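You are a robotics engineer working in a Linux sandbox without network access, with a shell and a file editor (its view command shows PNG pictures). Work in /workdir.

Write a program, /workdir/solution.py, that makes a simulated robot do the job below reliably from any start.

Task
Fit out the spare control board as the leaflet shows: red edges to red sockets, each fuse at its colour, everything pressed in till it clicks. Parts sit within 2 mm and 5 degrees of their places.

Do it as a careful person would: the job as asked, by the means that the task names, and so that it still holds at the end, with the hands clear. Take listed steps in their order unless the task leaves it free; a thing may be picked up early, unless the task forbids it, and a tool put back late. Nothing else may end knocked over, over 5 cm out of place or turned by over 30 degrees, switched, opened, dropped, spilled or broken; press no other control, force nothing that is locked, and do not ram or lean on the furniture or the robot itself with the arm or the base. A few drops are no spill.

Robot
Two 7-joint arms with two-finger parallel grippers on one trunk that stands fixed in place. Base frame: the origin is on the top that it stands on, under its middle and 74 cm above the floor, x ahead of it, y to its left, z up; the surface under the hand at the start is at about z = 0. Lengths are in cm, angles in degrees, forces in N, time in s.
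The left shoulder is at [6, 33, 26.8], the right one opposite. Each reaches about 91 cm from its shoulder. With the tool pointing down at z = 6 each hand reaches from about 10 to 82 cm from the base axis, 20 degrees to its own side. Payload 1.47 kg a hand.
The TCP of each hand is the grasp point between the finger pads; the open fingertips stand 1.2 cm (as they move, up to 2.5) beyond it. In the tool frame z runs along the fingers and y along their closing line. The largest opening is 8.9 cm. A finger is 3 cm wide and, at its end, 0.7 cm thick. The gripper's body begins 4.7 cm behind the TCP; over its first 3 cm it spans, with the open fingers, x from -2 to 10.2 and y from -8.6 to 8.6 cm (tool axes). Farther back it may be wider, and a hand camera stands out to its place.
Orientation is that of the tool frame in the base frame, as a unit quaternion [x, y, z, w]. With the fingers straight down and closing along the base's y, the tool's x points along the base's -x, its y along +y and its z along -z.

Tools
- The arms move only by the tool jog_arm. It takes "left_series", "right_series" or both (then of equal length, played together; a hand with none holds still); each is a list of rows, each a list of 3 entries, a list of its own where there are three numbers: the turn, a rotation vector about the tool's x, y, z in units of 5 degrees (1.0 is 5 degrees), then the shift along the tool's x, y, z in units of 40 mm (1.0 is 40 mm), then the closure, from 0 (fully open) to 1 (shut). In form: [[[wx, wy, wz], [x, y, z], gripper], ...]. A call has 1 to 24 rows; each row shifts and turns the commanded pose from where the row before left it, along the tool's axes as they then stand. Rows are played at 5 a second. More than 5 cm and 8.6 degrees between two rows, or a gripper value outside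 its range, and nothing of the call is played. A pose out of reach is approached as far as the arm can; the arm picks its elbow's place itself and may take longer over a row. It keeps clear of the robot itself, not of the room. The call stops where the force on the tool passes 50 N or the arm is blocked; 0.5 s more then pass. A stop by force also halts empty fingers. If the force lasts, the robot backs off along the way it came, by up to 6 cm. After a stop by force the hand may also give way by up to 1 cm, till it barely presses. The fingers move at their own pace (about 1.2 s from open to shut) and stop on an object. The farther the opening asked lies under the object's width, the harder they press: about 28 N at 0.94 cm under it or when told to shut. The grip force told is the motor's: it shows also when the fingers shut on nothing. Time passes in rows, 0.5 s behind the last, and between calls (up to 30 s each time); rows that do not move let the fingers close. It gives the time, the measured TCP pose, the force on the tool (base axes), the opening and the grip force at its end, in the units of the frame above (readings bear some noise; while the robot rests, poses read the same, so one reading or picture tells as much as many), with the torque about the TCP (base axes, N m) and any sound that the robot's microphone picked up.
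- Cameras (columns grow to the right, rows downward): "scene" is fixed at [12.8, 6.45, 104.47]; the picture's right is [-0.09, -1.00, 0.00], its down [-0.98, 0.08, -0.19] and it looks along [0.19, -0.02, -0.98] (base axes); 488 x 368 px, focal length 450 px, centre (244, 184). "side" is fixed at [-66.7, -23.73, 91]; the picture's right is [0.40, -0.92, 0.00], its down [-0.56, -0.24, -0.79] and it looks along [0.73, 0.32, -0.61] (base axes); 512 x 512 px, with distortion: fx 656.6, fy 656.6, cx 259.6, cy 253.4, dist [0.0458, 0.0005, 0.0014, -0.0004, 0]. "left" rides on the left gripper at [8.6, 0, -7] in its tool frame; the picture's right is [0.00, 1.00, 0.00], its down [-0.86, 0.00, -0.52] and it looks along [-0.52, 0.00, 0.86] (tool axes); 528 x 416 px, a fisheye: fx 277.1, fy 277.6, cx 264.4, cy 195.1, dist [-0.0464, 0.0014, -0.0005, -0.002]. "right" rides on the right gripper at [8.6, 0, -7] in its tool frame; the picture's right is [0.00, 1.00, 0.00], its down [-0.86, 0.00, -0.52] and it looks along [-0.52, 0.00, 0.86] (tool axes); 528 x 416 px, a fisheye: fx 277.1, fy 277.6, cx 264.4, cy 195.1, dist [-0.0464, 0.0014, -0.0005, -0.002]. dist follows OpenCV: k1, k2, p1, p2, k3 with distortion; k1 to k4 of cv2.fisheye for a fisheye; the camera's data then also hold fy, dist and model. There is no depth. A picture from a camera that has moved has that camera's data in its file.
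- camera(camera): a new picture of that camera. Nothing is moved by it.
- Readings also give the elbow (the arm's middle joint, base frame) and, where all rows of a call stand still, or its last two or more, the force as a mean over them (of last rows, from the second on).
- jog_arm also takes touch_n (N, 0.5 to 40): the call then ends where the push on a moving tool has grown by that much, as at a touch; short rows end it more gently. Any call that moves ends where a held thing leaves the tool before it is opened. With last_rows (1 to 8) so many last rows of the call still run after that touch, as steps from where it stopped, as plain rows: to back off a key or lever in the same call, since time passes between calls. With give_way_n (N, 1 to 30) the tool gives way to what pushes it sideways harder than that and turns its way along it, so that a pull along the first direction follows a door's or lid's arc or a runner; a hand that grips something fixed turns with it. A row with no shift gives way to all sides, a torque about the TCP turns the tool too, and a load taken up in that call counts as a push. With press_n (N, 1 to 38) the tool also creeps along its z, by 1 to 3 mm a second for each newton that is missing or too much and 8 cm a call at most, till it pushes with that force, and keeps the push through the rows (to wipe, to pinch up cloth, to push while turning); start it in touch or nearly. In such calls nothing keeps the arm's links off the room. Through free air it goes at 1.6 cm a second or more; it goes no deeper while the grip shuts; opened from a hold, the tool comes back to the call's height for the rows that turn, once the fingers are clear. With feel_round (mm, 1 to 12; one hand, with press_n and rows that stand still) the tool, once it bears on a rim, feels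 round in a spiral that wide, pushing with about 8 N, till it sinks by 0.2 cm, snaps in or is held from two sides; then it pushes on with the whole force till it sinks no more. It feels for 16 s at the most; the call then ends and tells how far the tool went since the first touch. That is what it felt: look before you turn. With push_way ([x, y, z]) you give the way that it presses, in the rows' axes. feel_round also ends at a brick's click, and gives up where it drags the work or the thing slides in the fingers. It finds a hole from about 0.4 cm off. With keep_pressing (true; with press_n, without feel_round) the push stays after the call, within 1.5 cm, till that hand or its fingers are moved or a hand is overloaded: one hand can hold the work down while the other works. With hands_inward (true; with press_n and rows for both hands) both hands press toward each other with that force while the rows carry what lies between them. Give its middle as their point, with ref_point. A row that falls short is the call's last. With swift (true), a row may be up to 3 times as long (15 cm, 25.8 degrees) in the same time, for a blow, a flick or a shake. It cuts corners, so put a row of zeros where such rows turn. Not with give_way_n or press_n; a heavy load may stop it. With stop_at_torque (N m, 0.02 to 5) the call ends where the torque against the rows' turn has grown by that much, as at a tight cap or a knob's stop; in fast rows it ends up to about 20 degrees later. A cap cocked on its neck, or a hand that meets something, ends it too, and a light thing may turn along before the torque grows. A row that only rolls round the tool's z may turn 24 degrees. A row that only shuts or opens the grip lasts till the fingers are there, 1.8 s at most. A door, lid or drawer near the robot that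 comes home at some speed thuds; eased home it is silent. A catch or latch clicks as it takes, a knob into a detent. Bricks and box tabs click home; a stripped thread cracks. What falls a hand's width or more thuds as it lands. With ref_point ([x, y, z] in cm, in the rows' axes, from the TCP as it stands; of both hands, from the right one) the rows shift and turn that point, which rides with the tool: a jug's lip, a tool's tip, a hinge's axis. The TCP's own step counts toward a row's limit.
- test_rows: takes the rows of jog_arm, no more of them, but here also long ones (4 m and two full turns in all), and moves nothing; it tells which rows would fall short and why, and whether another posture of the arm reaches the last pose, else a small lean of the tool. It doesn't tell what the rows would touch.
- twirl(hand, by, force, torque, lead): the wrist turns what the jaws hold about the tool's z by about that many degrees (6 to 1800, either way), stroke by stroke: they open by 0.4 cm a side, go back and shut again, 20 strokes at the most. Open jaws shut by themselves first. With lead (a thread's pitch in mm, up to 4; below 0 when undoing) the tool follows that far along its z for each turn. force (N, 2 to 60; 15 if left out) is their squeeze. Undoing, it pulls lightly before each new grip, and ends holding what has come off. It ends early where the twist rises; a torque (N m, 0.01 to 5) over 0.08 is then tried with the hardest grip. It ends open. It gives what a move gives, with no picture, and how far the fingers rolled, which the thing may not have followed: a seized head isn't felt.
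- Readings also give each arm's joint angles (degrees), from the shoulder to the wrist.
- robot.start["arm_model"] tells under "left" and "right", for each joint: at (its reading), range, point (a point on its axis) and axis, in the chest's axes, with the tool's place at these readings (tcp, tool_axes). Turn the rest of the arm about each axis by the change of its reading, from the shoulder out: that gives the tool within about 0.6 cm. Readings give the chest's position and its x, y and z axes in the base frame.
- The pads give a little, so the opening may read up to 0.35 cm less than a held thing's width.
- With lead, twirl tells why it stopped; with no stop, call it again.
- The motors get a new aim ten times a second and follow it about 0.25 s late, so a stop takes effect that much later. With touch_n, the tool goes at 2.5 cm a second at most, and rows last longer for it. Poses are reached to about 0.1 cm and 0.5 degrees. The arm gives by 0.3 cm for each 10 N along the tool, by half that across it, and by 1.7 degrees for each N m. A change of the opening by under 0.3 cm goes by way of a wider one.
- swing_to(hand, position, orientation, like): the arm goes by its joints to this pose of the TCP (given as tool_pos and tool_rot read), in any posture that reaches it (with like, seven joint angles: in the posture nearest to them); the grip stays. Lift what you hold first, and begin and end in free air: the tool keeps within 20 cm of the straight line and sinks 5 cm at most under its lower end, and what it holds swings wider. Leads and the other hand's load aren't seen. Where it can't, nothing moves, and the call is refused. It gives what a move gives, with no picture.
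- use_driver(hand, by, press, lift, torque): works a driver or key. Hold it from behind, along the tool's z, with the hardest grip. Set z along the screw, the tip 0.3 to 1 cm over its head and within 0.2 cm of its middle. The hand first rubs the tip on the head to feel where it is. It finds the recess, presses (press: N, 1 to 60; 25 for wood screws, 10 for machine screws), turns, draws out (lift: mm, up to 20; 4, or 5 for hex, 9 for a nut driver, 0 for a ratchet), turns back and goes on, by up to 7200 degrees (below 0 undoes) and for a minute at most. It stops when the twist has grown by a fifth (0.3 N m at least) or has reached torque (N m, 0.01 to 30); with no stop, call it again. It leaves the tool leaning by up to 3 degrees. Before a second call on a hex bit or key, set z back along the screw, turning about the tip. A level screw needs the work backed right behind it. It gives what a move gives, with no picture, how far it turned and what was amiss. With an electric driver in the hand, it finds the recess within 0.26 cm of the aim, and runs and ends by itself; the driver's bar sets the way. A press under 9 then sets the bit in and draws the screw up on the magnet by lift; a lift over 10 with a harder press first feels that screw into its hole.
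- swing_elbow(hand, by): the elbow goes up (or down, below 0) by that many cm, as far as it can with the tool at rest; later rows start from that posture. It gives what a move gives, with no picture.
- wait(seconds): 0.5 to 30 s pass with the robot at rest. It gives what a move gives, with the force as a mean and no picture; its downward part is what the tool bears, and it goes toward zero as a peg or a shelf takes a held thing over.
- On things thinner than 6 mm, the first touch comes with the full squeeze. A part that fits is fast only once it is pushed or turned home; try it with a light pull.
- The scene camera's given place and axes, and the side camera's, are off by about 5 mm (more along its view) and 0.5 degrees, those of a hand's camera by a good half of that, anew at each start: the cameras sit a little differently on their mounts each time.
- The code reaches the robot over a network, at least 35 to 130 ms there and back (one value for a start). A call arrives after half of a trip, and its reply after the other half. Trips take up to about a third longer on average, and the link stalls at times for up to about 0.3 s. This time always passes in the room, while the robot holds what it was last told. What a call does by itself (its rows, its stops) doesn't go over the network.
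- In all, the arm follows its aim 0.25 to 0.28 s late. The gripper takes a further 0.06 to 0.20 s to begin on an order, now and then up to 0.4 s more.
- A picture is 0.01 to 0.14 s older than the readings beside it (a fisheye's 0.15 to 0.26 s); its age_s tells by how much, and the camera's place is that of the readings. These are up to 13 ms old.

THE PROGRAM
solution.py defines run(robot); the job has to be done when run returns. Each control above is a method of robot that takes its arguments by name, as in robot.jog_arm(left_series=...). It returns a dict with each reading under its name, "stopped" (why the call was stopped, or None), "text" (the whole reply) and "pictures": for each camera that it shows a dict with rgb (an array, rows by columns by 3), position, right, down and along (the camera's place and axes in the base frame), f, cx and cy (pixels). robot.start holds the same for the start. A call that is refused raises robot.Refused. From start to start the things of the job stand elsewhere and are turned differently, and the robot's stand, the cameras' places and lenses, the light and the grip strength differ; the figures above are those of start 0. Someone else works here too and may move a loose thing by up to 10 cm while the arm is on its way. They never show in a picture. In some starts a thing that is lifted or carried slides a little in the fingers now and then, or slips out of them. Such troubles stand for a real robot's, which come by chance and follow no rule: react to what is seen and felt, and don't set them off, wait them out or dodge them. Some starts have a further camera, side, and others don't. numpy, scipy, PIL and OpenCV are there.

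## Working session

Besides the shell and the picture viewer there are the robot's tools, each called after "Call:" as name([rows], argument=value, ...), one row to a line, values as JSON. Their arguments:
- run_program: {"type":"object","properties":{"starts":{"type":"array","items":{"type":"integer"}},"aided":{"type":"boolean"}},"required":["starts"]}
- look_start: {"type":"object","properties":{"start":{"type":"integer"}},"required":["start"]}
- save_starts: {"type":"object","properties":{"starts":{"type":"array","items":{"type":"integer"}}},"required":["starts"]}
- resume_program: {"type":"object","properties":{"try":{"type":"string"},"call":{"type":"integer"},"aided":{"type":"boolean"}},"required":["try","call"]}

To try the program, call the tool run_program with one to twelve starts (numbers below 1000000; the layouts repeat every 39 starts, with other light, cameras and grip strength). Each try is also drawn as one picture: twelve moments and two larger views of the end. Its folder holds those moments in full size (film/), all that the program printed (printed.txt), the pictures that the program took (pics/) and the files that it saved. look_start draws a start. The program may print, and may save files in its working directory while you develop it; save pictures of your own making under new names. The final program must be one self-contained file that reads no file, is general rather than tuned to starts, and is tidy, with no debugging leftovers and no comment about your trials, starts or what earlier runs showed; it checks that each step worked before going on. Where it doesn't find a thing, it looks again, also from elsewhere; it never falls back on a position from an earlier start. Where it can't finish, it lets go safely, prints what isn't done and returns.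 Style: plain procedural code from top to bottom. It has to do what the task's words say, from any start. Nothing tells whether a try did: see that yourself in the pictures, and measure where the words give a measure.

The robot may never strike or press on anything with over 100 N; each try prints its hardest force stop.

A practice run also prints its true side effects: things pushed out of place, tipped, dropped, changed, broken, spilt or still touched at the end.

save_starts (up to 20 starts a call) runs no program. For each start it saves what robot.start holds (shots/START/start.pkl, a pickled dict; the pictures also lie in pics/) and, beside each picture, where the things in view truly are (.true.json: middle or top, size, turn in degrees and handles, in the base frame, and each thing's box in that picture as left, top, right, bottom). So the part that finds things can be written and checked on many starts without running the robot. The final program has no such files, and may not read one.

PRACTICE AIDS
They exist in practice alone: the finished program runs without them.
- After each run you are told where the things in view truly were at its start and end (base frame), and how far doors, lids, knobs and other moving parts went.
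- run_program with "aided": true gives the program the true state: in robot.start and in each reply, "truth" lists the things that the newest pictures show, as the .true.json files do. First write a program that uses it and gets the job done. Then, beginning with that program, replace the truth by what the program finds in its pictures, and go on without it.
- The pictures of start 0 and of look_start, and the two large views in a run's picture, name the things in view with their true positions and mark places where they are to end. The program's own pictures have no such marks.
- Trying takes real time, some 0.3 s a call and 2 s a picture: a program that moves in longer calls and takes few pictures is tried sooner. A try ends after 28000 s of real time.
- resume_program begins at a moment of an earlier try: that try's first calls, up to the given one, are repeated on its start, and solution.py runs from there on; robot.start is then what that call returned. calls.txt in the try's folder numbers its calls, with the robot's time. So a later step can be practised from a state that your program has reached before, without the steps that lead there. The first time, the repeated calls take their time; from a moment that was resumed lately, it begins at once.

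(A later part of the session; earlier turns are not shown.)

```bash
cd /workdir && cat src/grasp.py src/plan.py
```

```text
# ---------------------------------------------------------------- choosing grasps


def opening_for(width):
    """How wide the fingers stand to pass something this wide."""
    return width + min(0.8, width)


def solids_near(things, point, reach, grow=0.0):
    """Axes, centres and half sizes of those solids of (model, pose) pairs that come this near the point."""
    axes = np.concatenate([np.broadcast_to(T[:3, :3], (len(model["halves"]), 3, 3)) for model, T in things])
    centres = np.concatenate([apply(T, model["centres"]) for model, T in things])
    halves = np.concatenate([model["halves"] for model, _ in things]) + [grow, grow, 0]
    outside = np.abs(((point - centres)[:, None] @ axes)[:, 0]) - halves
    near = np.linalg.norm(np.maximum(outside, 0), axis=1) < reach
    return axes[near], centres[near], halves[near]


def separation(poses, model, solids):
    """Gaps (poses, solids) between a model in these poses and each solid; below 0 where they overlap."""
    axes, centres, halves = (np.float32(array) for array in solids)
    poses = np.float32(poses)
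    own = axes.transpose(0, 2, 1) @ poses[:, None, :3, :3]
    offsets = (centres - poses[:, None, :3, 3]) @ poses[:, :3, :3]
    straight = np.broadcast_to(np.eye(3, dtype=np.float32), own.shape)
    crossed = np.cross(straight[:, :, :, None], own[:, :, None]).reshape(*own.shape[:2], 9, 3)
    lengths = np.linalg.norm(crossed, axis=-1, keepdims=True)
    ways = np.concatenate([straight, own, np.where(lengths > 0.01, crossed / (lengths + 1e-9), straight[:, :, :1])], 2)
    reach = (np.abs(ways @ own.swapaxes(2, 3)) * halves[:, None]).sum(-1, keepdims=True)
    between = (ways * offsets[:, :, None]).sum(-1, keepdims=True) - np.tensordot(ways, np.float32(model["centres"]), (3, 1))
    return (np.abs(between) - np.tensordot(np.abs(ways), np.float32(model["halves"]), (3, 1)) - reach).max(2).min(-1)


def risk_of(gaps):
    return (2 * np.exp(-np.maximum(gaps, 0) / 0.07) + 30 * np.maximum(-gaps, 0)).sum(-1)


def finger_sweep(width):
    """The room that the fingers take as they shut on something this wide, or open from it."""
    tip, inner, outer = finger_tip(width), width / 2, opening_for(width) / 2
    return make_model([("black", -half, half, side * inner, side * (outer + thick), tip - 4.5, tip - back)
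                       for side in (-1, 1) for half, thick, back in ((1.5, 0.62, 0), (0.8, 1.3, 0.7))])


def grips_of(kind):
    for width, depth, bottom, top, axes in GRIPS[kind]:
        half = np.array([width, depth, top - bottom]) / 2
        for axis in map("xyz".index, axes):
            yield {"centre": (bottom + top) / 2 * UP, "half": half, "axis": axis, "width": 2 * half[axis]}


def grip_frames(grip, samples):
    """Tool frames in the part's frame for rows of (angle about the closing line, sideways shift, depth)."""
    closing, first, second = np.roll(np.eye(3), -grip["axis"], 0)
    angle = np.radians(samples[:, :1])
    along = np.cos(angle) * first + np.sin(angle) * second
    across = np.cross(closing, along)
    tools = np.tile(np.eye(4), (len(samples), 1, 1))
    tools[:, :3, 0], tools[:, :3, 1], tools[:, :3, 2] = across, closing, along
    tools[:, :3, 3] = grip["centre"] + across * samples[:, 1:2] + along * (samples[:, 2:3] - finger_tip(grip["width"]))
    return tools


def hold_cost(grip, tools, pressing):
    """Low where the pads cover much of the grip's faces and, for pressing the part in, lie near its upright.

    Also gives the bite: how far the faces reach in between the pads.
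    """
    half, axis = grip["half"], grip["axis"]
    steps = [np.linspace(-1, 1, int(np.clip(half[i] * 16, 3, 40))) if i != axis else [0] for i in range(3)]
    face = grip["centre"] + grid(*steps).reshape(-1, 3) * half
    local = (face - tools[:, None, :3, 3]) @ tools[:, :3, :3]
    behind = finger_tip(grip["width"]) - local[..., 2]
    inside = np.minimum(1.5 - np.abs(local[..., 0]), np.minimum(behind, 2.6 - behind))
    bite = inside.max(1)
    weights = np.clip(inside / 0.15, 0, 1) + 1e-9
    weights /= weights.sum(1, keepdims=True)
    middle = weights @ face
    spread = np.sqrt((weights * ((face - middle[:, None]) ** 2).sum(-1)).sum(1))
    lever = np.linalg.norm(middle[:, :2], axis=1)
    cost = 1.5 * np.exp(-np.maximum(bite - 0.15, 0) / 0.12) + 80 * np.maximum(0.15 - bite, 0)
    cost += 0.2 / (np.maximum(bite, 0) + 0.3) + 0.1 / (spread + 0.05)
    cost += pressing * (np.minimum(0.6 * (lever / (spread + 0.3)) ** 2, 4) + 0.5 * max(0, half[axis] / half[1 - axis] - 1.5))
    return cost, bite


def lean_cost(tools):
    lean = np.degrees(np.arccos(np.clip(-tools[:, 2, 2], -1, 1)))
    return (lean / 60) ** 2 + (np.maximum(lean - 61, 0) / 3) ** 2 + 3 * tools[:, 2, 1] ** 2


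def find_grasps(kind, places, zone=(-20, 20), pressing=False):
    """Grasps that fit the part in all these places, each a pose and the solids round it; best first.

    zone gives the heights, on the part, between which the fingers have to stay.
    """
    model, grasps, random = MODELS[kind], [], state["random"]
    for grip in grips_of(kind):
        axis, fingers = grip["axis"], finger_sweep(grip["width"])
        wider = np.abs(model["centres"] - grip["centre"])[:, axis] + model["halves"][:, axis] > grip["half"][axis] + 0.03
        centres = np.vstack([model["centres"][wider], (zone[0] - 20) * UP, (zone[1] + 20) * UP])
        own = np.tile(np.eye(3), (len(centres), 1, 1)), centres, np.vstack([model["halves"][wider], np.full((2, 3), 20)])
        angles = np.arange(0, 360, 10.0)[:, None]
        tools = grip_frames(grip, angles * [1, 0, 0])
        angles = angles[np.max([lean_cost(pose @ tools) for pose, _ in places], 0) < 12]
        if not len(angles) or (axis == 2 and (pressing or zone[1] < 20)):
            continue
        best = angles * [1, 0, 0]
        for spread in (1, 0.5, 0.25, 0.12, 0.06, 0.03):
            samples = best[:, None] + random.normal(0, spread * np.array([12, 1.2, 0.8]), (len(best), 32, 3))
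            samples[:, 0] = best
            samples[..., 0] = np.clip(samples[..., 0], angles - 5, angles + 5)
            samples = samples.reshape(-1, 3)
            tools = grip_frames(grip, samples)
            costs, bites = hold_cost(grip, tools, pressing)
            costs += risk_of(separation(tools, fingers, own))
            for pose, solids in places:
                costs += lean_cost(pose @ tools) + risk_of(separation(pose @ tools, fingers, solids))
            rows = np.arange(len(best)) * 32 + costs.reshape(-1, 32).argmin(1)
            best = samples[rows]
        grasps += [dict(grip, cost=costs[row], bite=bites[row], tool=tools[row] @ flip)
                   for row in rows for flip in (np.eye(4), HALF_TURN) if costs[row] < 12]
    return sorted(grasps, key=lambda grasp: grasp["cost"])[:72]


# ---------------------------------------------------------------- planning a move: grasp, hand and where to

HOVER, MEETING_GAP = 5.5, 13


def note_obstacles():
    """Lists, as boxes, all the low things that the arms must keep off."""
    things = scenery()
    if "map" in state:
        layers = state["map"]["layers"]
        for layer, half, height in ((layers[..., 0], 1.0, 2.2), (hue_layer(layers, "fan bridge"), 2.5, 4.0)):
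            stray = make_model([block("grey", 0, 0, 2 * half, 2 * half, -0.7, height - 0.7)])
            things += [(stray, frame(None, point)) for point in map_peaks(layer, 0.6, 0.35)[0][:25]]
    state["low boxes"] = [(T @ frame(None, middle_of(model)), np.subtract(*model["bounds"][::-1]) / 2) for model, T in things]


def place_among(kind, pose, things, grow=0.0):
    return pose, solids_near([BENCH] + things, apply(pose, middle_of(MODELS[kind])), min(radius_of(kind), 3.5) + 4.5, grow)


def raised(tool, height):
    """The tool pose this much higher, along the steepest way that keeps the fingers beside what they grip."""
    return shifted(tool, height * unit(UP - tool[2, 1] * tool[:3, 1]))


def arm_options(hand, tools, width):
    """For each tool pose, what it costs the arm to come down to it, and its postures."""
    other, knuckles = state["parking"][other_hand(hand)], [[0, side * (width / 2 + 1.5), -3.5, 2.0] for side in (-1, 1)]
    postures, costs = zip(*find_postures(hand, tools, knuckles, other, 0.4, 10))
    costs = np.array([0.35 * min(each, default=np.inf) for each in costs])
    good = np.flatnonzero(costs < np.inf)
    if len(good):
        above, reached = solve_postures(hand, [raised(tools[i], HOVER) for i in good], [postures[i][0] for i in good])
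        gaps = clearances(hand, above, [[0, side * (width / 2 + 0.4), 0.8, 2.2] for side in (-1, 1)], other).min(1)
        costs[good] += np.where(reached & (gaps > -0.3), np.maximum(1 - gaps, 0), np.inf)
    return costs, postures


def with_hands(grasps, poses):
    """The better of those grasps, each with a hand, that an arm can make with the part in all these poses; best first."""
    moves = []
    for first in range(0, len(grasps), 24):
        if any(move["cost"] < grasps[first]["cost"] + 1.5 * len(poses) for move in moves):
            break
        for hand in HANDS:
            options = [dict(grasp, hand=hand, postures=[]) for grasp in grasps[first:first + 24]]
            for pose in poses:
                if options:
                    costs, postures = arm_options(hand, [pose @ option["tool"] for option in options], options[0]["width"])
                    options = [dict(option, cost=option["cost"] + cost, postures=option["postures"] + [found])
                               for option, cost, found in zip(options, costs, postures) if cost < np.inf]
            moves += options
    for move in moves:
        move["cost"] += 0.25 * (move["hand"] != state["active"]) + state["random"].uniform(0, 0.01 + 0.5 * state["setbacks"])
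    return sorted(moves, key=lambda move: move["cost"])


def seat_poses(kind, place):
    seat = state["board"] @ frame(None, place)
    return [seat, seat @ HALF_TURN] if kind in EITHER_WAY_ROUND else [seat]


def plan_fitting(part, place):
    """The best way to take the part straight to its seat, or None."""
    kind, others, moves = part["kind"], scenery([part]), []
    start = place_among(kind, part["pose"], others, 0.08)
    for seat in seat_poses(kind, place):
        grasps = find_grasps(kind, [start, place_among(kind, seat, others)], pressing=True)
        moves += [dict(move, goal=seat, fitting=True) for move in with_hands(grasps, [part["pose"], seat])]
    return min(moves, key=lambda move: move["cost"], default=None)


def drawn_back(tool, distance):
    return tool @ frame(None, [0, 0, -distance])


def hands_apart(first, second):
    """Least gap between the bodies of two hands at these tool poses."""
    others = np.c_[apply(second, HAND_BALLS[:, :3]), HAND_BALLS[:, 3]]
    return ball_gap(apply(first, HAND_BALLS[:, :3])[None], HAND_BALLS[:, 3], others)[0]


def arms_apart(hand, joints, other):
    """Least gap between the two arms in these postures, but for that between their hands."""
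    arm = state["arms"][hand]
    gaps = np.linalg.norm(arm_balls(hand, joints)[0][:, None] - arm_balls(other_hand(hand), other)[0], axis=-1)
    in_hand = arm["links"] == 6
    return (gaps - arm["radii"][:, None] - arm["radii"])[~(in_hand[:, None] & in_hand)].min()


def plan_meeting(give, take):
    """Where, low over the bench, both hands can hold the part: its cost, the part's pose and the arms' postures."""
    random, count = state["random"], 3000
    poses = np.tile(np.eye(4), (count, 1, 1))
    poses[:, :3, :3] = Rotation.from_quat(random.normal(size=(count, 4))).as_matrix()
    spots = random.uniform([-36, -22, 6], [36, 10, 20], (count, 3))
    poses[:, :3, 3] = apply(state["board"], spots)
    own = spots[:, 2] / 8 + 1.5 * (np.abs(spots[:, :2]) < (12, 9)).all(1)
    costs = own.copy()
    for move in (give, take):
        along = poses[:, :3, :3] @ move["tool"][:3, 2]
        wrists = poses[:, :3, 3] - 20 * along
        reach = np.linalg.norm(wrists - state["arms"][move["hand"]]["points"][0], axis=1)
        costs += 1.5 * along[:, 2] + ((reach - 40) / 20) ** 2 + np.maximum(9 - wrists[:, 2], 0)
    chosen = np.argsort(costs)[:40]
    poses, own = poses[chosen], own[chosen]
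    fingers = [[0, 0, 1.5, 3.5]]
    giving, taking = (find_postures(move["hand"], poses @ move["tool"], fingers, None, 1.5, 8) for move in (give, take))
    best = (np.inf, None, None)
    for pose, cost, (first, first_costs), (second, second_costs) in zip(poses, own, giving, taking):
        if len(first) and len(second):
            room = arms_apart(give["hand"], first[0], second[0])
            cost += 0.5 * (first_costs[0] + second_costs[0]) + np.maximum(8 - room, 0) / 2
            if room > 3 and cost < best[0]:
                before, reached = solve_postures(take["hand"], drawn_back(pose @ take["tool"], MEETING_GAP), second[0])
                if reached[0] and clearances(take["hand"], before, fingers, first[0]).min() > 0:
                    best = (cost, pose, (first[:1], before))
    return best


def plan_handing(part, place):
    """The best way to pick the part up with one hand and fit it with the other, or None."""
    kind, others, takers = part["kind"], scenery([part]), []
    if kind not in WAISTS:
        return None
    start = place_among(kind, part["pose"], others, 0.08)
    givers = with_hands(find_grasps(kind, [start], (-20, WAISTS[kind])), [part["pose"]])
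    for seat in seat_poses(kind, place):
        grasps = find_grasps(kind, [place_among(kind, seat, others)], (WAISTS[kind] - 0.13, 20), True)
        takers += [dict(move, goal=seat, fitting=True) for move in with_hands(grasps[:10], [seat]) or with_hands(grasps, [seat])]
    pairs = sorted(((give["cost"] + take["cost"], give, take) for give in givers for take in takers
                    if give["hand"] != take["hand"]), key=lambda pair: pair[0])
    moves = []
    for cost, give, take in pairs[:60]:
        room = hands_apart(give["tool"], take["tool"])
        if room > 1.5 and len(moves) < 3:
            more, meeting, postures = plan_meeting(give, take)
            moves.append(dict(give, cost=cost + 0.4 * more + max(0, 3 - room), taker=take, meeting=meeting, meeting_postures=postures))
    return min((move for move in moves if move["cost"] < np.inf), key=lambda move: move["cost"], default=None)


def resting_pose(kind, up):
    model, rot = MODELS[kind], tilting(np.array(up, float), UP)
    return frame(rot, -rot @ middle_of(model) * [1, 1, 0] - (bounding_corners(model) @ rot[2]).min() * UP)


def free_spots(part, count):
    """Frames on bare bench, turned at random, with room for the part and the fingers; and what each costs."""
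    chart = state["map"]
    points = chart["points"][::3, ::3] * [1, 1, 0]
    bare = chart["inside"] & (chart["weight"] > 0.15) & (blur(chart["layers"][..., 0].copy(), 1) < 0.25)
    room = cv2.distanceTransform(np.pad(bare, 1).astype(np.uint8), cv2.DIST_L2, 5)[1:-1:3, 1:-1:3] * CELL
    for model, T in scenery([part]):
        lo, hi = model["bounds"]
        room = np.minimum(room, box_distance(points, [(T @ frame(None, (lo + hi) / 2), (hi - lo) / 2)]))
    room -= radius_of(part["kind"])
    costs = np.maximum(5 - room, 0) / 3 + sum(np.linalg.norm(points - T[:3, 3], axis=-1) for T in (part["pose"], state["board"])) / 80
    well_inside = (np.abs(apply(inverse(state["board"]), points)[..., :2] - [0, -4]) < (42, 22)).all(-1)
    points, costs = points[well_inside], (costs + 20 * (room < 2.2))[well_inside]
    chosen = np.argsort(costs + state["random"].exponential(2.5, len(costs)))[:count]
    return np.array([frame(turn("z", 137.5 * i), points[k]) for i, k in enumerate(chosen)]), costs[chosen]


def best_at_spots(moves, poses):
    """For each of the part's poses, the cheapest of a few of these moves, its cost and its postures there."""
    few = [move for hand in HANDS for move in [move for move in moves if move["hand"] == hand][:2]]
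    options = [arm_options(move["hand"], poses @ move["tool"], move["width"]) for move in few]
    table = np.array([move["cost"] + costs for move, (costs, _) in zip(few, options)])
    return table.min(0), [(few[k], options[k][1][i]) for i, k in enumerate(table.argmin(0))]


def next_moves(kind, rest, place, others):
    """The moves with which a part that rests like this could go on toward its seat, and what that way costs besides."""
    fitting = [move for seat in seat_poses(kind, place)
               for move in with_hands(find_grasps(kind, [rest, place_among(kind, seat, others)], pressing=True), [seat])]
    ways = [(fitting, 0), (with_hands(find_grasps(kind, [rest, place_among(kind, resting_pose(kind, UP), [])])[:1], []), 6)]
    if kind in WAISTS:
        ways.append((with_hands(find_grasps(kind, [rest], (-20, WAISTS[kind]))[:1], []), 4))
    ways = [(sorted(moves, key=lambda move: move["cost"]), extra) for moves, extra in ways if moves]
    return min(ways, key=lambda way: way[0][0]["cost"] + way[1], default=([], 0))


def plan_setting_down(part, place):
    """The best way to lay the part on a free spot so that it is easier to fit from there, or None."""
    kind, others, moves = part["kind"], scenery([part]), []
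    start = place_among(kind, part["pose"], others, 0.08)
    spots, spot_costs = free_spots(part, 48)
    flat, on_end = [(0, 1, 0), (0, -1, 0)], [(1, 0, 0), (-1, 0, 0)]
    for ups in [flat] if kind in FUSES.values() else [[UP], flat + on_end, [-UP]]:
        for up in ups:
            rest = place_among(kind, resting_pose(kind, up), [])
            first = with_hands(find_grasps(kind, [start, rest]), [part["pose"]])
            second, extra = next_moves(kind, rest, place, others) if first else ([], 0)
            if second:
                costs, chosen = best_at_spots(first, spots @ rest[0])
                costs = costs + spot_costs + best_at_spots(second, spots @ rest[0])[0] + extra
                move, postures = chosen[costs.argmin()]
                if costs.min() < np.inf:
                    moves.append(dict(move, cost=costs.min(), goal=spots[costs.argmin()] @ rest[0], fitting=False,
                                      postures=move["postures"] + [postures]))
        if moves:
            break
    return min(moves, key=lambda move: move["cost"], default=None)


def plan_move(part, place):
    """What to move next, and how: the part itself, or else a loose neighbour that is in its way."""
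    note_obstacles()
    best = None
    for planner, extra, good_enough in ((plan_fitting, 0, 4), (plan_handing, 1, 10), (plan_setting_down, 2, 0)):
        move = planner(part, place)
        if move is not None and (best is None or move["cost"] + extra < best["cost"]):
            best = dict(move, cost=move["cost"] + extra)
        if best is not None and best["cost"] < good_enough:
            break
    if best is None or (state["setbacks"] > 2 and state["random"].uniform() < 0.5):
        for other in loose_parts():
            things = [(MODELS[other["kind"]], other["pose"])]
            near = any(len(solids_near(things, at, radius_of(part["kind"]) + 1.5)[0]) for at in (centre_of(part), apply(state["board"], place)))
            move = plan_setting_down(other, PLACES[other["kind"]]) if near and other is not part else None
            if move is not None:
                return other, move
    return part, best
```

```bash
cd /workdir && cat src/finding.py src/dev.py
```

```text
# ---------------------------------------------------------------- looking round

TILT_COSTS = {"above": {-31: 0, -15: 0.7, 0: 2}, "close": {15: 0, 0: 0.4, 28: 0.8, -20: 1.2}, "board": {0: 0, 15: 1, -15: 1}}


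def sight_cost(cameras, target):
    """Low for camera places from which nothing known stands before the target."""
    ways = cameras - target
    lengths = np.linalg.norm(ways, axis=1)[:, None, None]
    points = target + ways[:, None] / lengths * (2.5 + (lengths - 2.5) * np.linspace(0, 1, 14)[:, None] ** 1.5)
    fixed = np.vstack([TRUNK_BALLS] + [state["arms"][hand]["column"] for hand in HANDS])
    tall = np.minimum(box_distance(points, state["walls"]).min(1), ball_gap(points, np.zeros(14), fixed))
    return 8 * (tall < 0.3) + 1.5 * (box_distance(points, state["low boxes"]).min(1) < 0)


def view_of(target, distance, manner, earlier=(), hands=HANDS, spread=45):
    """A picture of the target, from a side that the earlier views have not had; None if no hand gets near."""
    off_axis = np.radians({"above": 31, "close": 22, "board": 15}[manner])
    azimuths = np.arange(0, 360, 30) + state["random"].uniform(0, 30)
    turns = [turn("z", azimuth) @ POINT_DOWN @ turn("y", -tilt) for tilt in TILT_COSTS[manner] for azimuth in azimuths]
    lens = state["camera_in_tool"]["left"][:3, 3]
    for reach in (distance, distance + 8, distance + 18):
        local = lens + reach * np.array([-np.sin(off_axis), 0, np.cos(off_axis)])
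        poses = np.array([frame(rot, target - rot @ local) for rot in turns])
        cameras = poses[:, :3, :3] @ lens + poses[:, :3, 3]
        penalties = np.repeat(list(TILT_COSTS[manner].values()), len(azimuths)) + sight_cost(cameras, target)
        for view in earlier:
            alike = np.clip((cameras - target) @ unit(view["camera"][:3, 3] - target) / reach, -1, 1)
            penalties += np.maximum(0, spread - np.degrees(np.arccos(alike))) / 3
        options = []
        for hand in sorted(hands, key=lambda hand: hand != state["active"]):
            if not options or options[0][0] > 4.5:
                found = find_postures(hand, poses, [[0, 0, 0.8, 2.6]], state["parking"][other_hand(hand)], 1.2, 7)
                for T, (postures, costs), penalty in zip(poses, found, penalties):
                    way = np.abs((postures - joints_of(hand)) * [1, 1, 1, 1, 0.7, 0.7, 0.4]).max(1) / 60
                    totals = 0.6 * costs + way + penalty + 1.0 * (hand != state["active"])
                    options += [(totals.min(), hand, T, postures[np.argsort(totals)])] if len(totals) and penalty < 8 else []
                options.sort(key=lambda option: option[0])
        for _, hand, T, postures in options[:3]:
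            take_up(hand)
            if state["closure"][hand] < 1:
                set_gap(hand, 0)
            if travel(hand, T, postures):
                return look(hand)
    return None


def note_room(views):
    """Finds the leaflet anew, and lists it with the walls that stand round the bench."""
    board, leaflet = state["board"], find_leaflet(views)
    state["leaflet"] = leaflet
    state["walls"] = [(board @ frame(None, [0, 92, 0]), np.array([300, 50, 300])),
                      (board @ frame(None, [-111, 0, 0]), np.array([50, 300, 300])),
                      (board @ frame(None, [95, 32, 13]), np.array([28, 12, 14])),
                      (leaflet @ PANEL @ frame(None, [0, 16.2, -0.2]), np.array([21, 16.3, 0.5])),
                      (leaflet @ frame(None, [0, 5, 6.7]), np.array([21, 5, 6.6]))]


def first_look():
    """Finds the board and the leaflet, with the hands high and their cameras turned this way and that."""
    views = [make_view(name, picture) for name, picture in state["readings"]["pictures"].items()]
    for hand in HANDS:
        state["closure"][hand] = 1.0
    wrist = frame(None, [0, 0, -17])
    raised = {hand: shifted(T, max(0, 30 - T[2, 3]) * UP) for hand, T in state["tool"].items()}
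    for pitch, roll in ((35, 0), (10, 25), (10, -25), (-20, 0)):
        for hand in HANDS:
            jog(hand, raised[hand] @ wrist @ frame(turn("x", roll) @ turn("y", pitch)) @ inverse(wrist), step=3)
            views.append(look(hand))
        state["board"] = find_board(views)
        if state["board"] is not None:
            note_room(views)
            return views
    return None


def calibrate_hand(hand):
    views = []
    for _ in range(3):
        view = view_of(apply(state["board"], [0, 0, 1.5]), 15, "board", views, [hand], 30)
        if view is not None:
            sight_board(view, [(ROUGH, 5), (MEDIUM, 4), (FINE, 5)])
            calibrate()
            views.append(view)
    return views


def survey(views, first_time=False):
    """Looks over the whole bench, finds the holders and maps what else lies there."""
    for hand, places in zip(HANDS, ([(-27, -12), (-27, 10), (0, 10)], [(0, -14), (27, -12), (27, 10)])):
        if first_time:
            views += calibrate_hand(hand)
        views += filter(None, [view_of(apply(state["board"], [x, y, 0]), 30, "above") for x, y in places])
    views = [view for view in views if view["name"] in HANDS]
    for view in views:
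        view["camera"] = view["nominal"] @ state["mount"][view["name"]]
    note_room(views)
    state["holders"], state["tried"] = find_holders(views), []
    clear_map()
    update_map(views)
    note_obstacles()


def glance(at):
    """Maps the surroundings of a place anew."""
    update_map(list(filter(None, [view_of(at * [1, 1, 0], 30, "above")])))
    note_obstacles()


def settled(kind, T):
    """The pose levelled, where it is nearly so, and set on what it lies on."""
    model = MODELS[kind]
    middle = apply(T, middle_of(model))
    rot = T[:3, :3] @ tilting(unit(T[2, :3] * (np.abs(T[2, :3]) > 0.075)), T[2, :3])
    poses = np.array([frame(rot, middle - rot @ middle_of(model) + rise * UP) for rise in np.arange(-0.34, 0.35, 0.02)])
    ground = solids_near([BENCH] + scenery(state["parts"]), middle, radius_of(kind) + 4)
    free = separation(poses, model, ground).min(1, initial=9) > -0.015
    return poses[free.argmax() or len(poses) // 2]


def refit(part, views, spread):
    """Fits a part that lies still to new views, and tells whether it is there."""
    kind, T, screens = part["kind"], part["pose"], scenery([part])
    for levels in ([(ROUGH, 3), (MEDIUM, 3)], [(FINE, 4)]):
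        T = settled(kind, T)
        T = fit(MODELS[kind], T, views, levels, (T, 30 * firmness_of([spread, spread, 0.04], [2, 2, 40 * spread])), screens)[0]
    verdict = judge(kind, T, views, screens)
    trace("refit", part, (T, verdict))
    if verdict["good"]:
        part["pose"] = T
    return verdict["good"]


def loose_parts():
    return [part for part in state["parts"] if not part["seated"]]


def forget(part):
    state["parts"] = [other for other in state["parts"] if other is not part]


def lose(part, at):
    """Notes that a part is not where it was thought to be, and where to look for it first."""
    forget(part)
    state["hints"].append(np.array(at))
    state["tried"] = [place for place in state["tried"] if np.linalg.norm(place - at) > 15]


def still_wanted(kind):
    return COUNTS[kind] - sum(part["kind"] == kind and part["seated"] for part in state["parts"])


def identify(views, near):
    """The part that best explains the strange thing near this point, or None."""
    steps = np.arange(-2, 2.1, 0.1)
    points = grid(near[0] + steps, near[1] + steps, near[2:])[:, :, 0]
    areas = np.mean([[sampled(view, layer * view["judged"], points).sum() / 100 for layer in cv2.split(view["strange"])]
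                     for view in views], 0)
    best, most = None, 0
    for kind in KEY_COLOURS:
        own, known = hue_layer(areas, kind), sum(part["kind"] == kind for part in state["parts"])
        wanted = still_wanted(kind) and (known < COUNTS[kind] or own > 0.3 * areas[0])
        coloured = own > 0.25 * min(1.0, 0.3 * areas[0]) + 0.4 * areas[1:].max()
        plain = (kind in DRIVERS or kind == "radio module") and areas[1:].max() < 0.35 * areas[0]
        if wanted and (coloured or plain) and areas[0] > 0.5 * min(radius_of(kind), 3) ** 2:
            T = recognise(views, near, kind)
            verdict = judge(kind, T, views, scenery())
            trace("identify", (kind, near, areas), (T, verdict))
            part = {"kind": kind, "pose": T, "seated": False}
            apart_from_known = all(np.linalg.norm(centre_of(part) - centre_of(other)) > 1 for other in state["parts"])
            in_the_open = not len(solids_near(scenery(), centre_of(part), 0.01)[0])
            clear = verdict["good"] and verdict["fine"] > 0.35 and verdict["hue"] > 0.35
            if clear and apart_from_known and in_the_open and verdict["gain"] > max(most, 60 * radius_of(kind) ** 2):
                best, most = part, verdict["gain"]
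    return best


def close_views(at, size):
    """Pictures from two sides of a thing of this radius."""
    views = []
    for _ in range(2):
        views += filter(None, [view_of(at, 13 + 1.6 * size, "close", views)])
    return views


def inspect(at, size):
    """Looks closely at a place, and brings what is known of the things there up to date."""
    state["tried"].append(at)
    views = close_views(at, size)
    if len(views) < 2:
        return
    for holder in state["holders"]:
        if np.abs(apply(inverse(holder["pose"]), at)[:2] / (11, 8)).max() < 1:
            T, share = fit_flat(MODELS[holder["kind"]], holder["pose"], views, scenery([holder]))
            holder["pose"] = T if share > 0.15 else holder["pose"]
    for part in loose_parts():
        if np.linalg.norm((centre_of(part) - at)[:2]) < 4 and not refit(part, views, 0.2):
            forget(part)
    update_map(views)
    done = []
    for _ in range(4):
        peaks = [peak for peak in map_peaks(state["map"]["layers"][..., 0], 0.5, 0.15)[0]
                 if np.linalg.norm((peak - at)[:2]) < 3.5 + size and all(np.linalg.norm(peak - other) > 1.5 for other in done)]
        if not peaks:
            break
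        peak = min(peaks, key=lambda peak: np.linalg.norm(peak - at))
        part = identify(views, peak)
        if part is None or np.linalg.norm(centre_of(part) - peak) < radius_of(part["kind"]):
            done.append(peak)
        if part is not None:
            same = [other for other in loose_parts() if other["kind"] == part["kind"]]
            if len(same) >= still_wanted(part["kind"]):
                forget(same[0])
            state["parts"].append(part)
            refit(part, views, 0.1)
            update_map(views)
    for part in loose_parts():
        part["inspected"] = part.get("inspected") or np.linalg.norm((centre_of(part) - at)[:2]) < 1 + 1.2 * size
    note_obstacles()


def likeliest_place(kind):
    """Where on the map a part of this kind most likely lies, and how likely."""
    layers, sigma = state["map"]["layers"], 0.45 * radius_of(kind)
    own = hue_layer(layers, kind)
    layer = 0.6 * layers[..., 0] + own - 0.5 * layers[..., 1:].max(-1) if kind == "radio module" else own + 0.1 * layers[..., 0]
    places, heights = map_peaks(layer, sigma, 0.02)
    for place in state["tried"]:
        heights = heights * np.where(np.linalg.norm((places - place)[:, :2], axis=1) < 2.5, 0.15, 1)
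    return (places[heights.argmax()], heights.max()) if len(places) else (None, 0)


def least_seen_place():
    chart = state["map"]
    local = apply(inverse(state["board"]), chart["points"])
    unseen = chart["inside"] * np.exp(-chart["weight"] / 0.15) * (np.abs(local[..., :2]) < (44, 26)).all(-1)
    unseen = blur(unseen, 3 / CELL) * state["random"].uniform(0.5, 1, unseen.shape)
    return chart["points"].reshape(-1, 3)[unseen.argmax()]


def check_board():
    """Inspects whatever unknown thing lies on the board."""
    for _ in range(3):
        peaks = [peak for peak in map_peaks(state["map"]["layers"][..., 0], 0.5, 0.4)[0]
                 if (np.abs(apply(inverse(state["board"]), peak)[:2]) < (10, 7)).all()
                 and all(np.linalg.norm((peak - place)[:2]) > 1.5 for place in state["tried"])]
        if peaks:
            inspect(peaks[0], 1.5)


def find_part(kind):
    """A loose part of this kind, seen from close by; None if it is nowhere to be found."""
    while state["hints"]:
        glance(state["hints"].pop())
        check_board()
    for attempt in range(1, 30):
        known = [part for part in loose_parts() if part["kind"] == kind]
        part = min(known, key=lambda part: apart(part["pose"], state["board"])[0], default=None)
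        place, likelihood = likeliest_place(kind)
        if part is not None and part.get("inspected"):
            return part
        if part is not None:
            part["inspected"] = True
            inspect(centre_of(part), radius_of(kind))
        elif attempt % 10 == 0:
            survey([])
        elif place is None or (likelihood < 0.1 and attempt % 2):
            glance(least_seen_place())
        else:
            inspect(place, radius_of(kind))
    return None


import pickle, copy
np.set_printoptions(precision=2, suppress=True, linewidth=250)
DEV={'n':0,'t0':time.time(),'truth':[],'cpu':0,'where':{}}
def log(*a):
    with open('log.txt','a') as f: print(*a,file=f)
def deg(d): return np.r_[d[:3],np.degrees(d[3:])]
def onb(p): return apply(inverse(state['board']),p) if state.get('board') is not None else np.array(p)
def vs(j): return 'sh %.2f fi %.2f hue %.2f lead %.2f g %d %s'%(j['share'],j['fine'],j['hue'],j['lead'],j['gain'],'GOOD' if j['good'] else 'bad')
def er(kind,T):
    c=apply(T,middle_of(MODELS[kind])); th=[t for t in DEV['truth'] if t['name'].split()[-1]==kind.split()[-1]]
    if th:
        t=min(th,key=lambda t:np.linalg.norm(c-t['centre']))
        if np.linalg.norm(c-t['centre'])<3: return "[err %d,%d,%d tilt %d/%d]"%(*np.round(100*(c-t['centre'])@state['board'][:3,:3]),np.degrees(np.arccos(min(1,T[2,2]))).round(),t['tilt'])
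    return ''
def ps(kind,T): return f"{kind} {onb(apply(T,middle_of(MODELS[kind])))} up {T[2,:3]} {er(kind,T)}"
def trace(name,a,r):
    if name in('ranked',): return
    if name in('swing_to','jog_arm'): DEV['cpu']=time.process_time()
    if name=='refused': log('REFUSED',a,r)
    elif name=='picture':
        DEV['n']+=1
        keep={k:copy.deepcopy(state.get(k)) for k in('board','mount','leaflet','holders','parts','held','camera_in_tool','parking','walls')}
        pickle.dump(dict(pic={k:v for k,v in a.items() if k!='rgb'},cam=r['name'],state=keep,readings={k:v for k,v in state['readings'].items() if k not in('pictures','text','arm_model','truth')}),open(f"v{DEV['n']:03d}.pkl",'wb'))
        log(f"  pic {DEV['n']} {r['name']}")
    elif name in('swing_to','jog_arm'):
        h=a.get('hand') or ('left' if 'left_series' in a else 'right')
        log('    ',name[:3],h[0],'t',r['clock'],onb(r[h+'_tool_pos']),'lean %.0f'%np.degrees(np.arccos(min(1,-tool_pose(h)[2,2]))),'gap',r[h+'_finger_gap'],'F',r[h+'_wrist_force'],('dq %.0f'%np.abs(np.array(r[h+'_joint angles'])-a['like']).max()) if 'like' in a else '',
            ('STOP '+r['stopped'].replace('the force on the tool changed by as much as was asked','touch').split(';')[0][:120]) if r['stopped'] else '',('HEARD '+str(r['heard'])) if r.get('heard') else '','real %.0f'%(time.time()-DEV['t0']))
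    elif name=='board': log('board score %.2f'%a,[round(f[1],2) for f in r])
    elif name=='holder': log('holder score %.2f'%a,[round(f[2],2) for f in r],onb(r[0][1][:3,3]),{h:deg(difference(state['mount'][h],np.eye(4))) for h in HANDS})
    elif name=='identify': log('  identify at',onb(a[1]),a[2].round(1),ps(a[0],r[0]),vs(r[1]))
    elif name=='refit': log('  refit',ps(a['kind'],r[0]),'moved',deg(difference(r[0],a['pose'])),vs(r[1]))
    elif name=='plan':
        ln=lambda T:round(np.degrees(np.arccos(-T[2,2])))*(1 if T[2,0]>0 else -1); m=r
        ds=lambda m:f"{m['hand']} cost {m['cost']:.2f} grip {int(m['centre'][2]>.95)},{m['axis']} bite {m['bite']:.2f} tip {apply(m['tool'],[0,0,finger_tip(m['width'])])}"
        if m is None: t='None'
        elif 'taker' in m: t=f"HAND {ds(m)} lean {ln(a['pose']@m['tool'])} | {ds(m['taker'])} lean {ln(m['taker']['goal']@m['taker']['tool'])} meet {onb(m['meeting'][:3,3]).round()} {ln(m['meeting']@m['tool'])} {ln(m['meeting']@m['taker']['tool'])}"
        else: t=f"{'FIT' if m['fitting'] else 'down'} {ds(m)} lean {ln(a['pose']@m['tool'])} -> {ln(m['goal']@m['tool'])} to {onb(m['goal'][:3,3])}"
        log('PLAN',ps(a['kind'],a['pose']),t)
    elif name=='meeting': log('  meeting',ps(a['kind'],a['pose']),'moved',deg(r[0]),vs(r[1]))
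    elif name in('at grasp','pushed'): log('  '+name,'tool off',np.kron(np.eye(2),state['board'][:3,:3].T)@deg(difference(state['tool'][a],r)))
    elif name=='over seat': log('  over seat: tool off',np.kron(np.eye(2),state['board'][:3,:3].T)@deg(difference(state['tool'][a],r[0])),'board seen',deg(difference(r[1],state['board'])))
    elif name=='held':
        h=next(h for h in HANDS if state['held'][h] is a); T=state['tool'][h]@r[0]
        log('  held change',deg(difference(r[0],a['in_hand'])),'slid %.2f'%r[1],vs(r[2]),'was',er(a['kind'],state['tool'][h]@a['in_hand']),'now',er(a['kind'],T))
    elif name=='seated': log('SEATED?',ps(a['kind'],a['pose']),vs(r))
    elif name=='off seat': log('  off seat %.2f %.2f %.1f'%r)
    elif name=='travel':
        if r!='there': log('  TRAVEL',a[0],r,'zone' if a[2] else '',joints_of(a[0]).round(),travel_gaps(a[0],joints_of(a[0]),a[2])[0],a[1].round(),travel_gaps(a[0],a[1],a[2])[0])
    else: log(name,a,r)
_run=run
def run(robot):
    pickle.dump({k:v for k,v in robot.start.items() if k!='pictures'},open('start.pkl','wb'))
    def note(r):
        th=r.get('truth'); th=th['things'] if isinstance(th,dict) else th
        if th is not None:
            DEV['truth']=th
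            for t in th:
                if t['name'][-4:] in('flet','lder') and state.get('board') is not None and abs(onb(t['centre'])[0])<55:
                    w=(t['centre'],t['yaw']); o=DEV['where'].setdefault(t['name'],w)
                    if o!=w: log('MOVED',t['name'],o,w); DEV['where'][t['name']]=w
        return r
    class Wrapped:
        start=robot.start; Refused=robot.Refused
        def camera(self,**k): return note(robot.camera(**k))
        def __getattr__(self,n): return getattr(robot,n)
        def swing_to(self,**k):
            h=k['hand']; rec=dict(hand=h,q0=joints_of(h),like=np.array(k['like']),other=joints_of(other_hand(h)),t0=state['readings']['clock'],gap=state['readings'][h+'_finger_gap'],held=state['held'][h] is not None,cpu=time.process_time()-DEV['cpu'])
            try:
                r=robot.swing_to(**k); rec.update(q1=np.array(r[h+'_joint angles']),t1=r['clock'],stopped=r['stopped'],text=r['text'][:200]); return r
            finally:
                with open('swings.pkl','ab') as f: pickle.dump(rec,f)
    try: _run(Wrapped())
    except Exception:
        import traceback; log(traceback.format_exc()); raise
```

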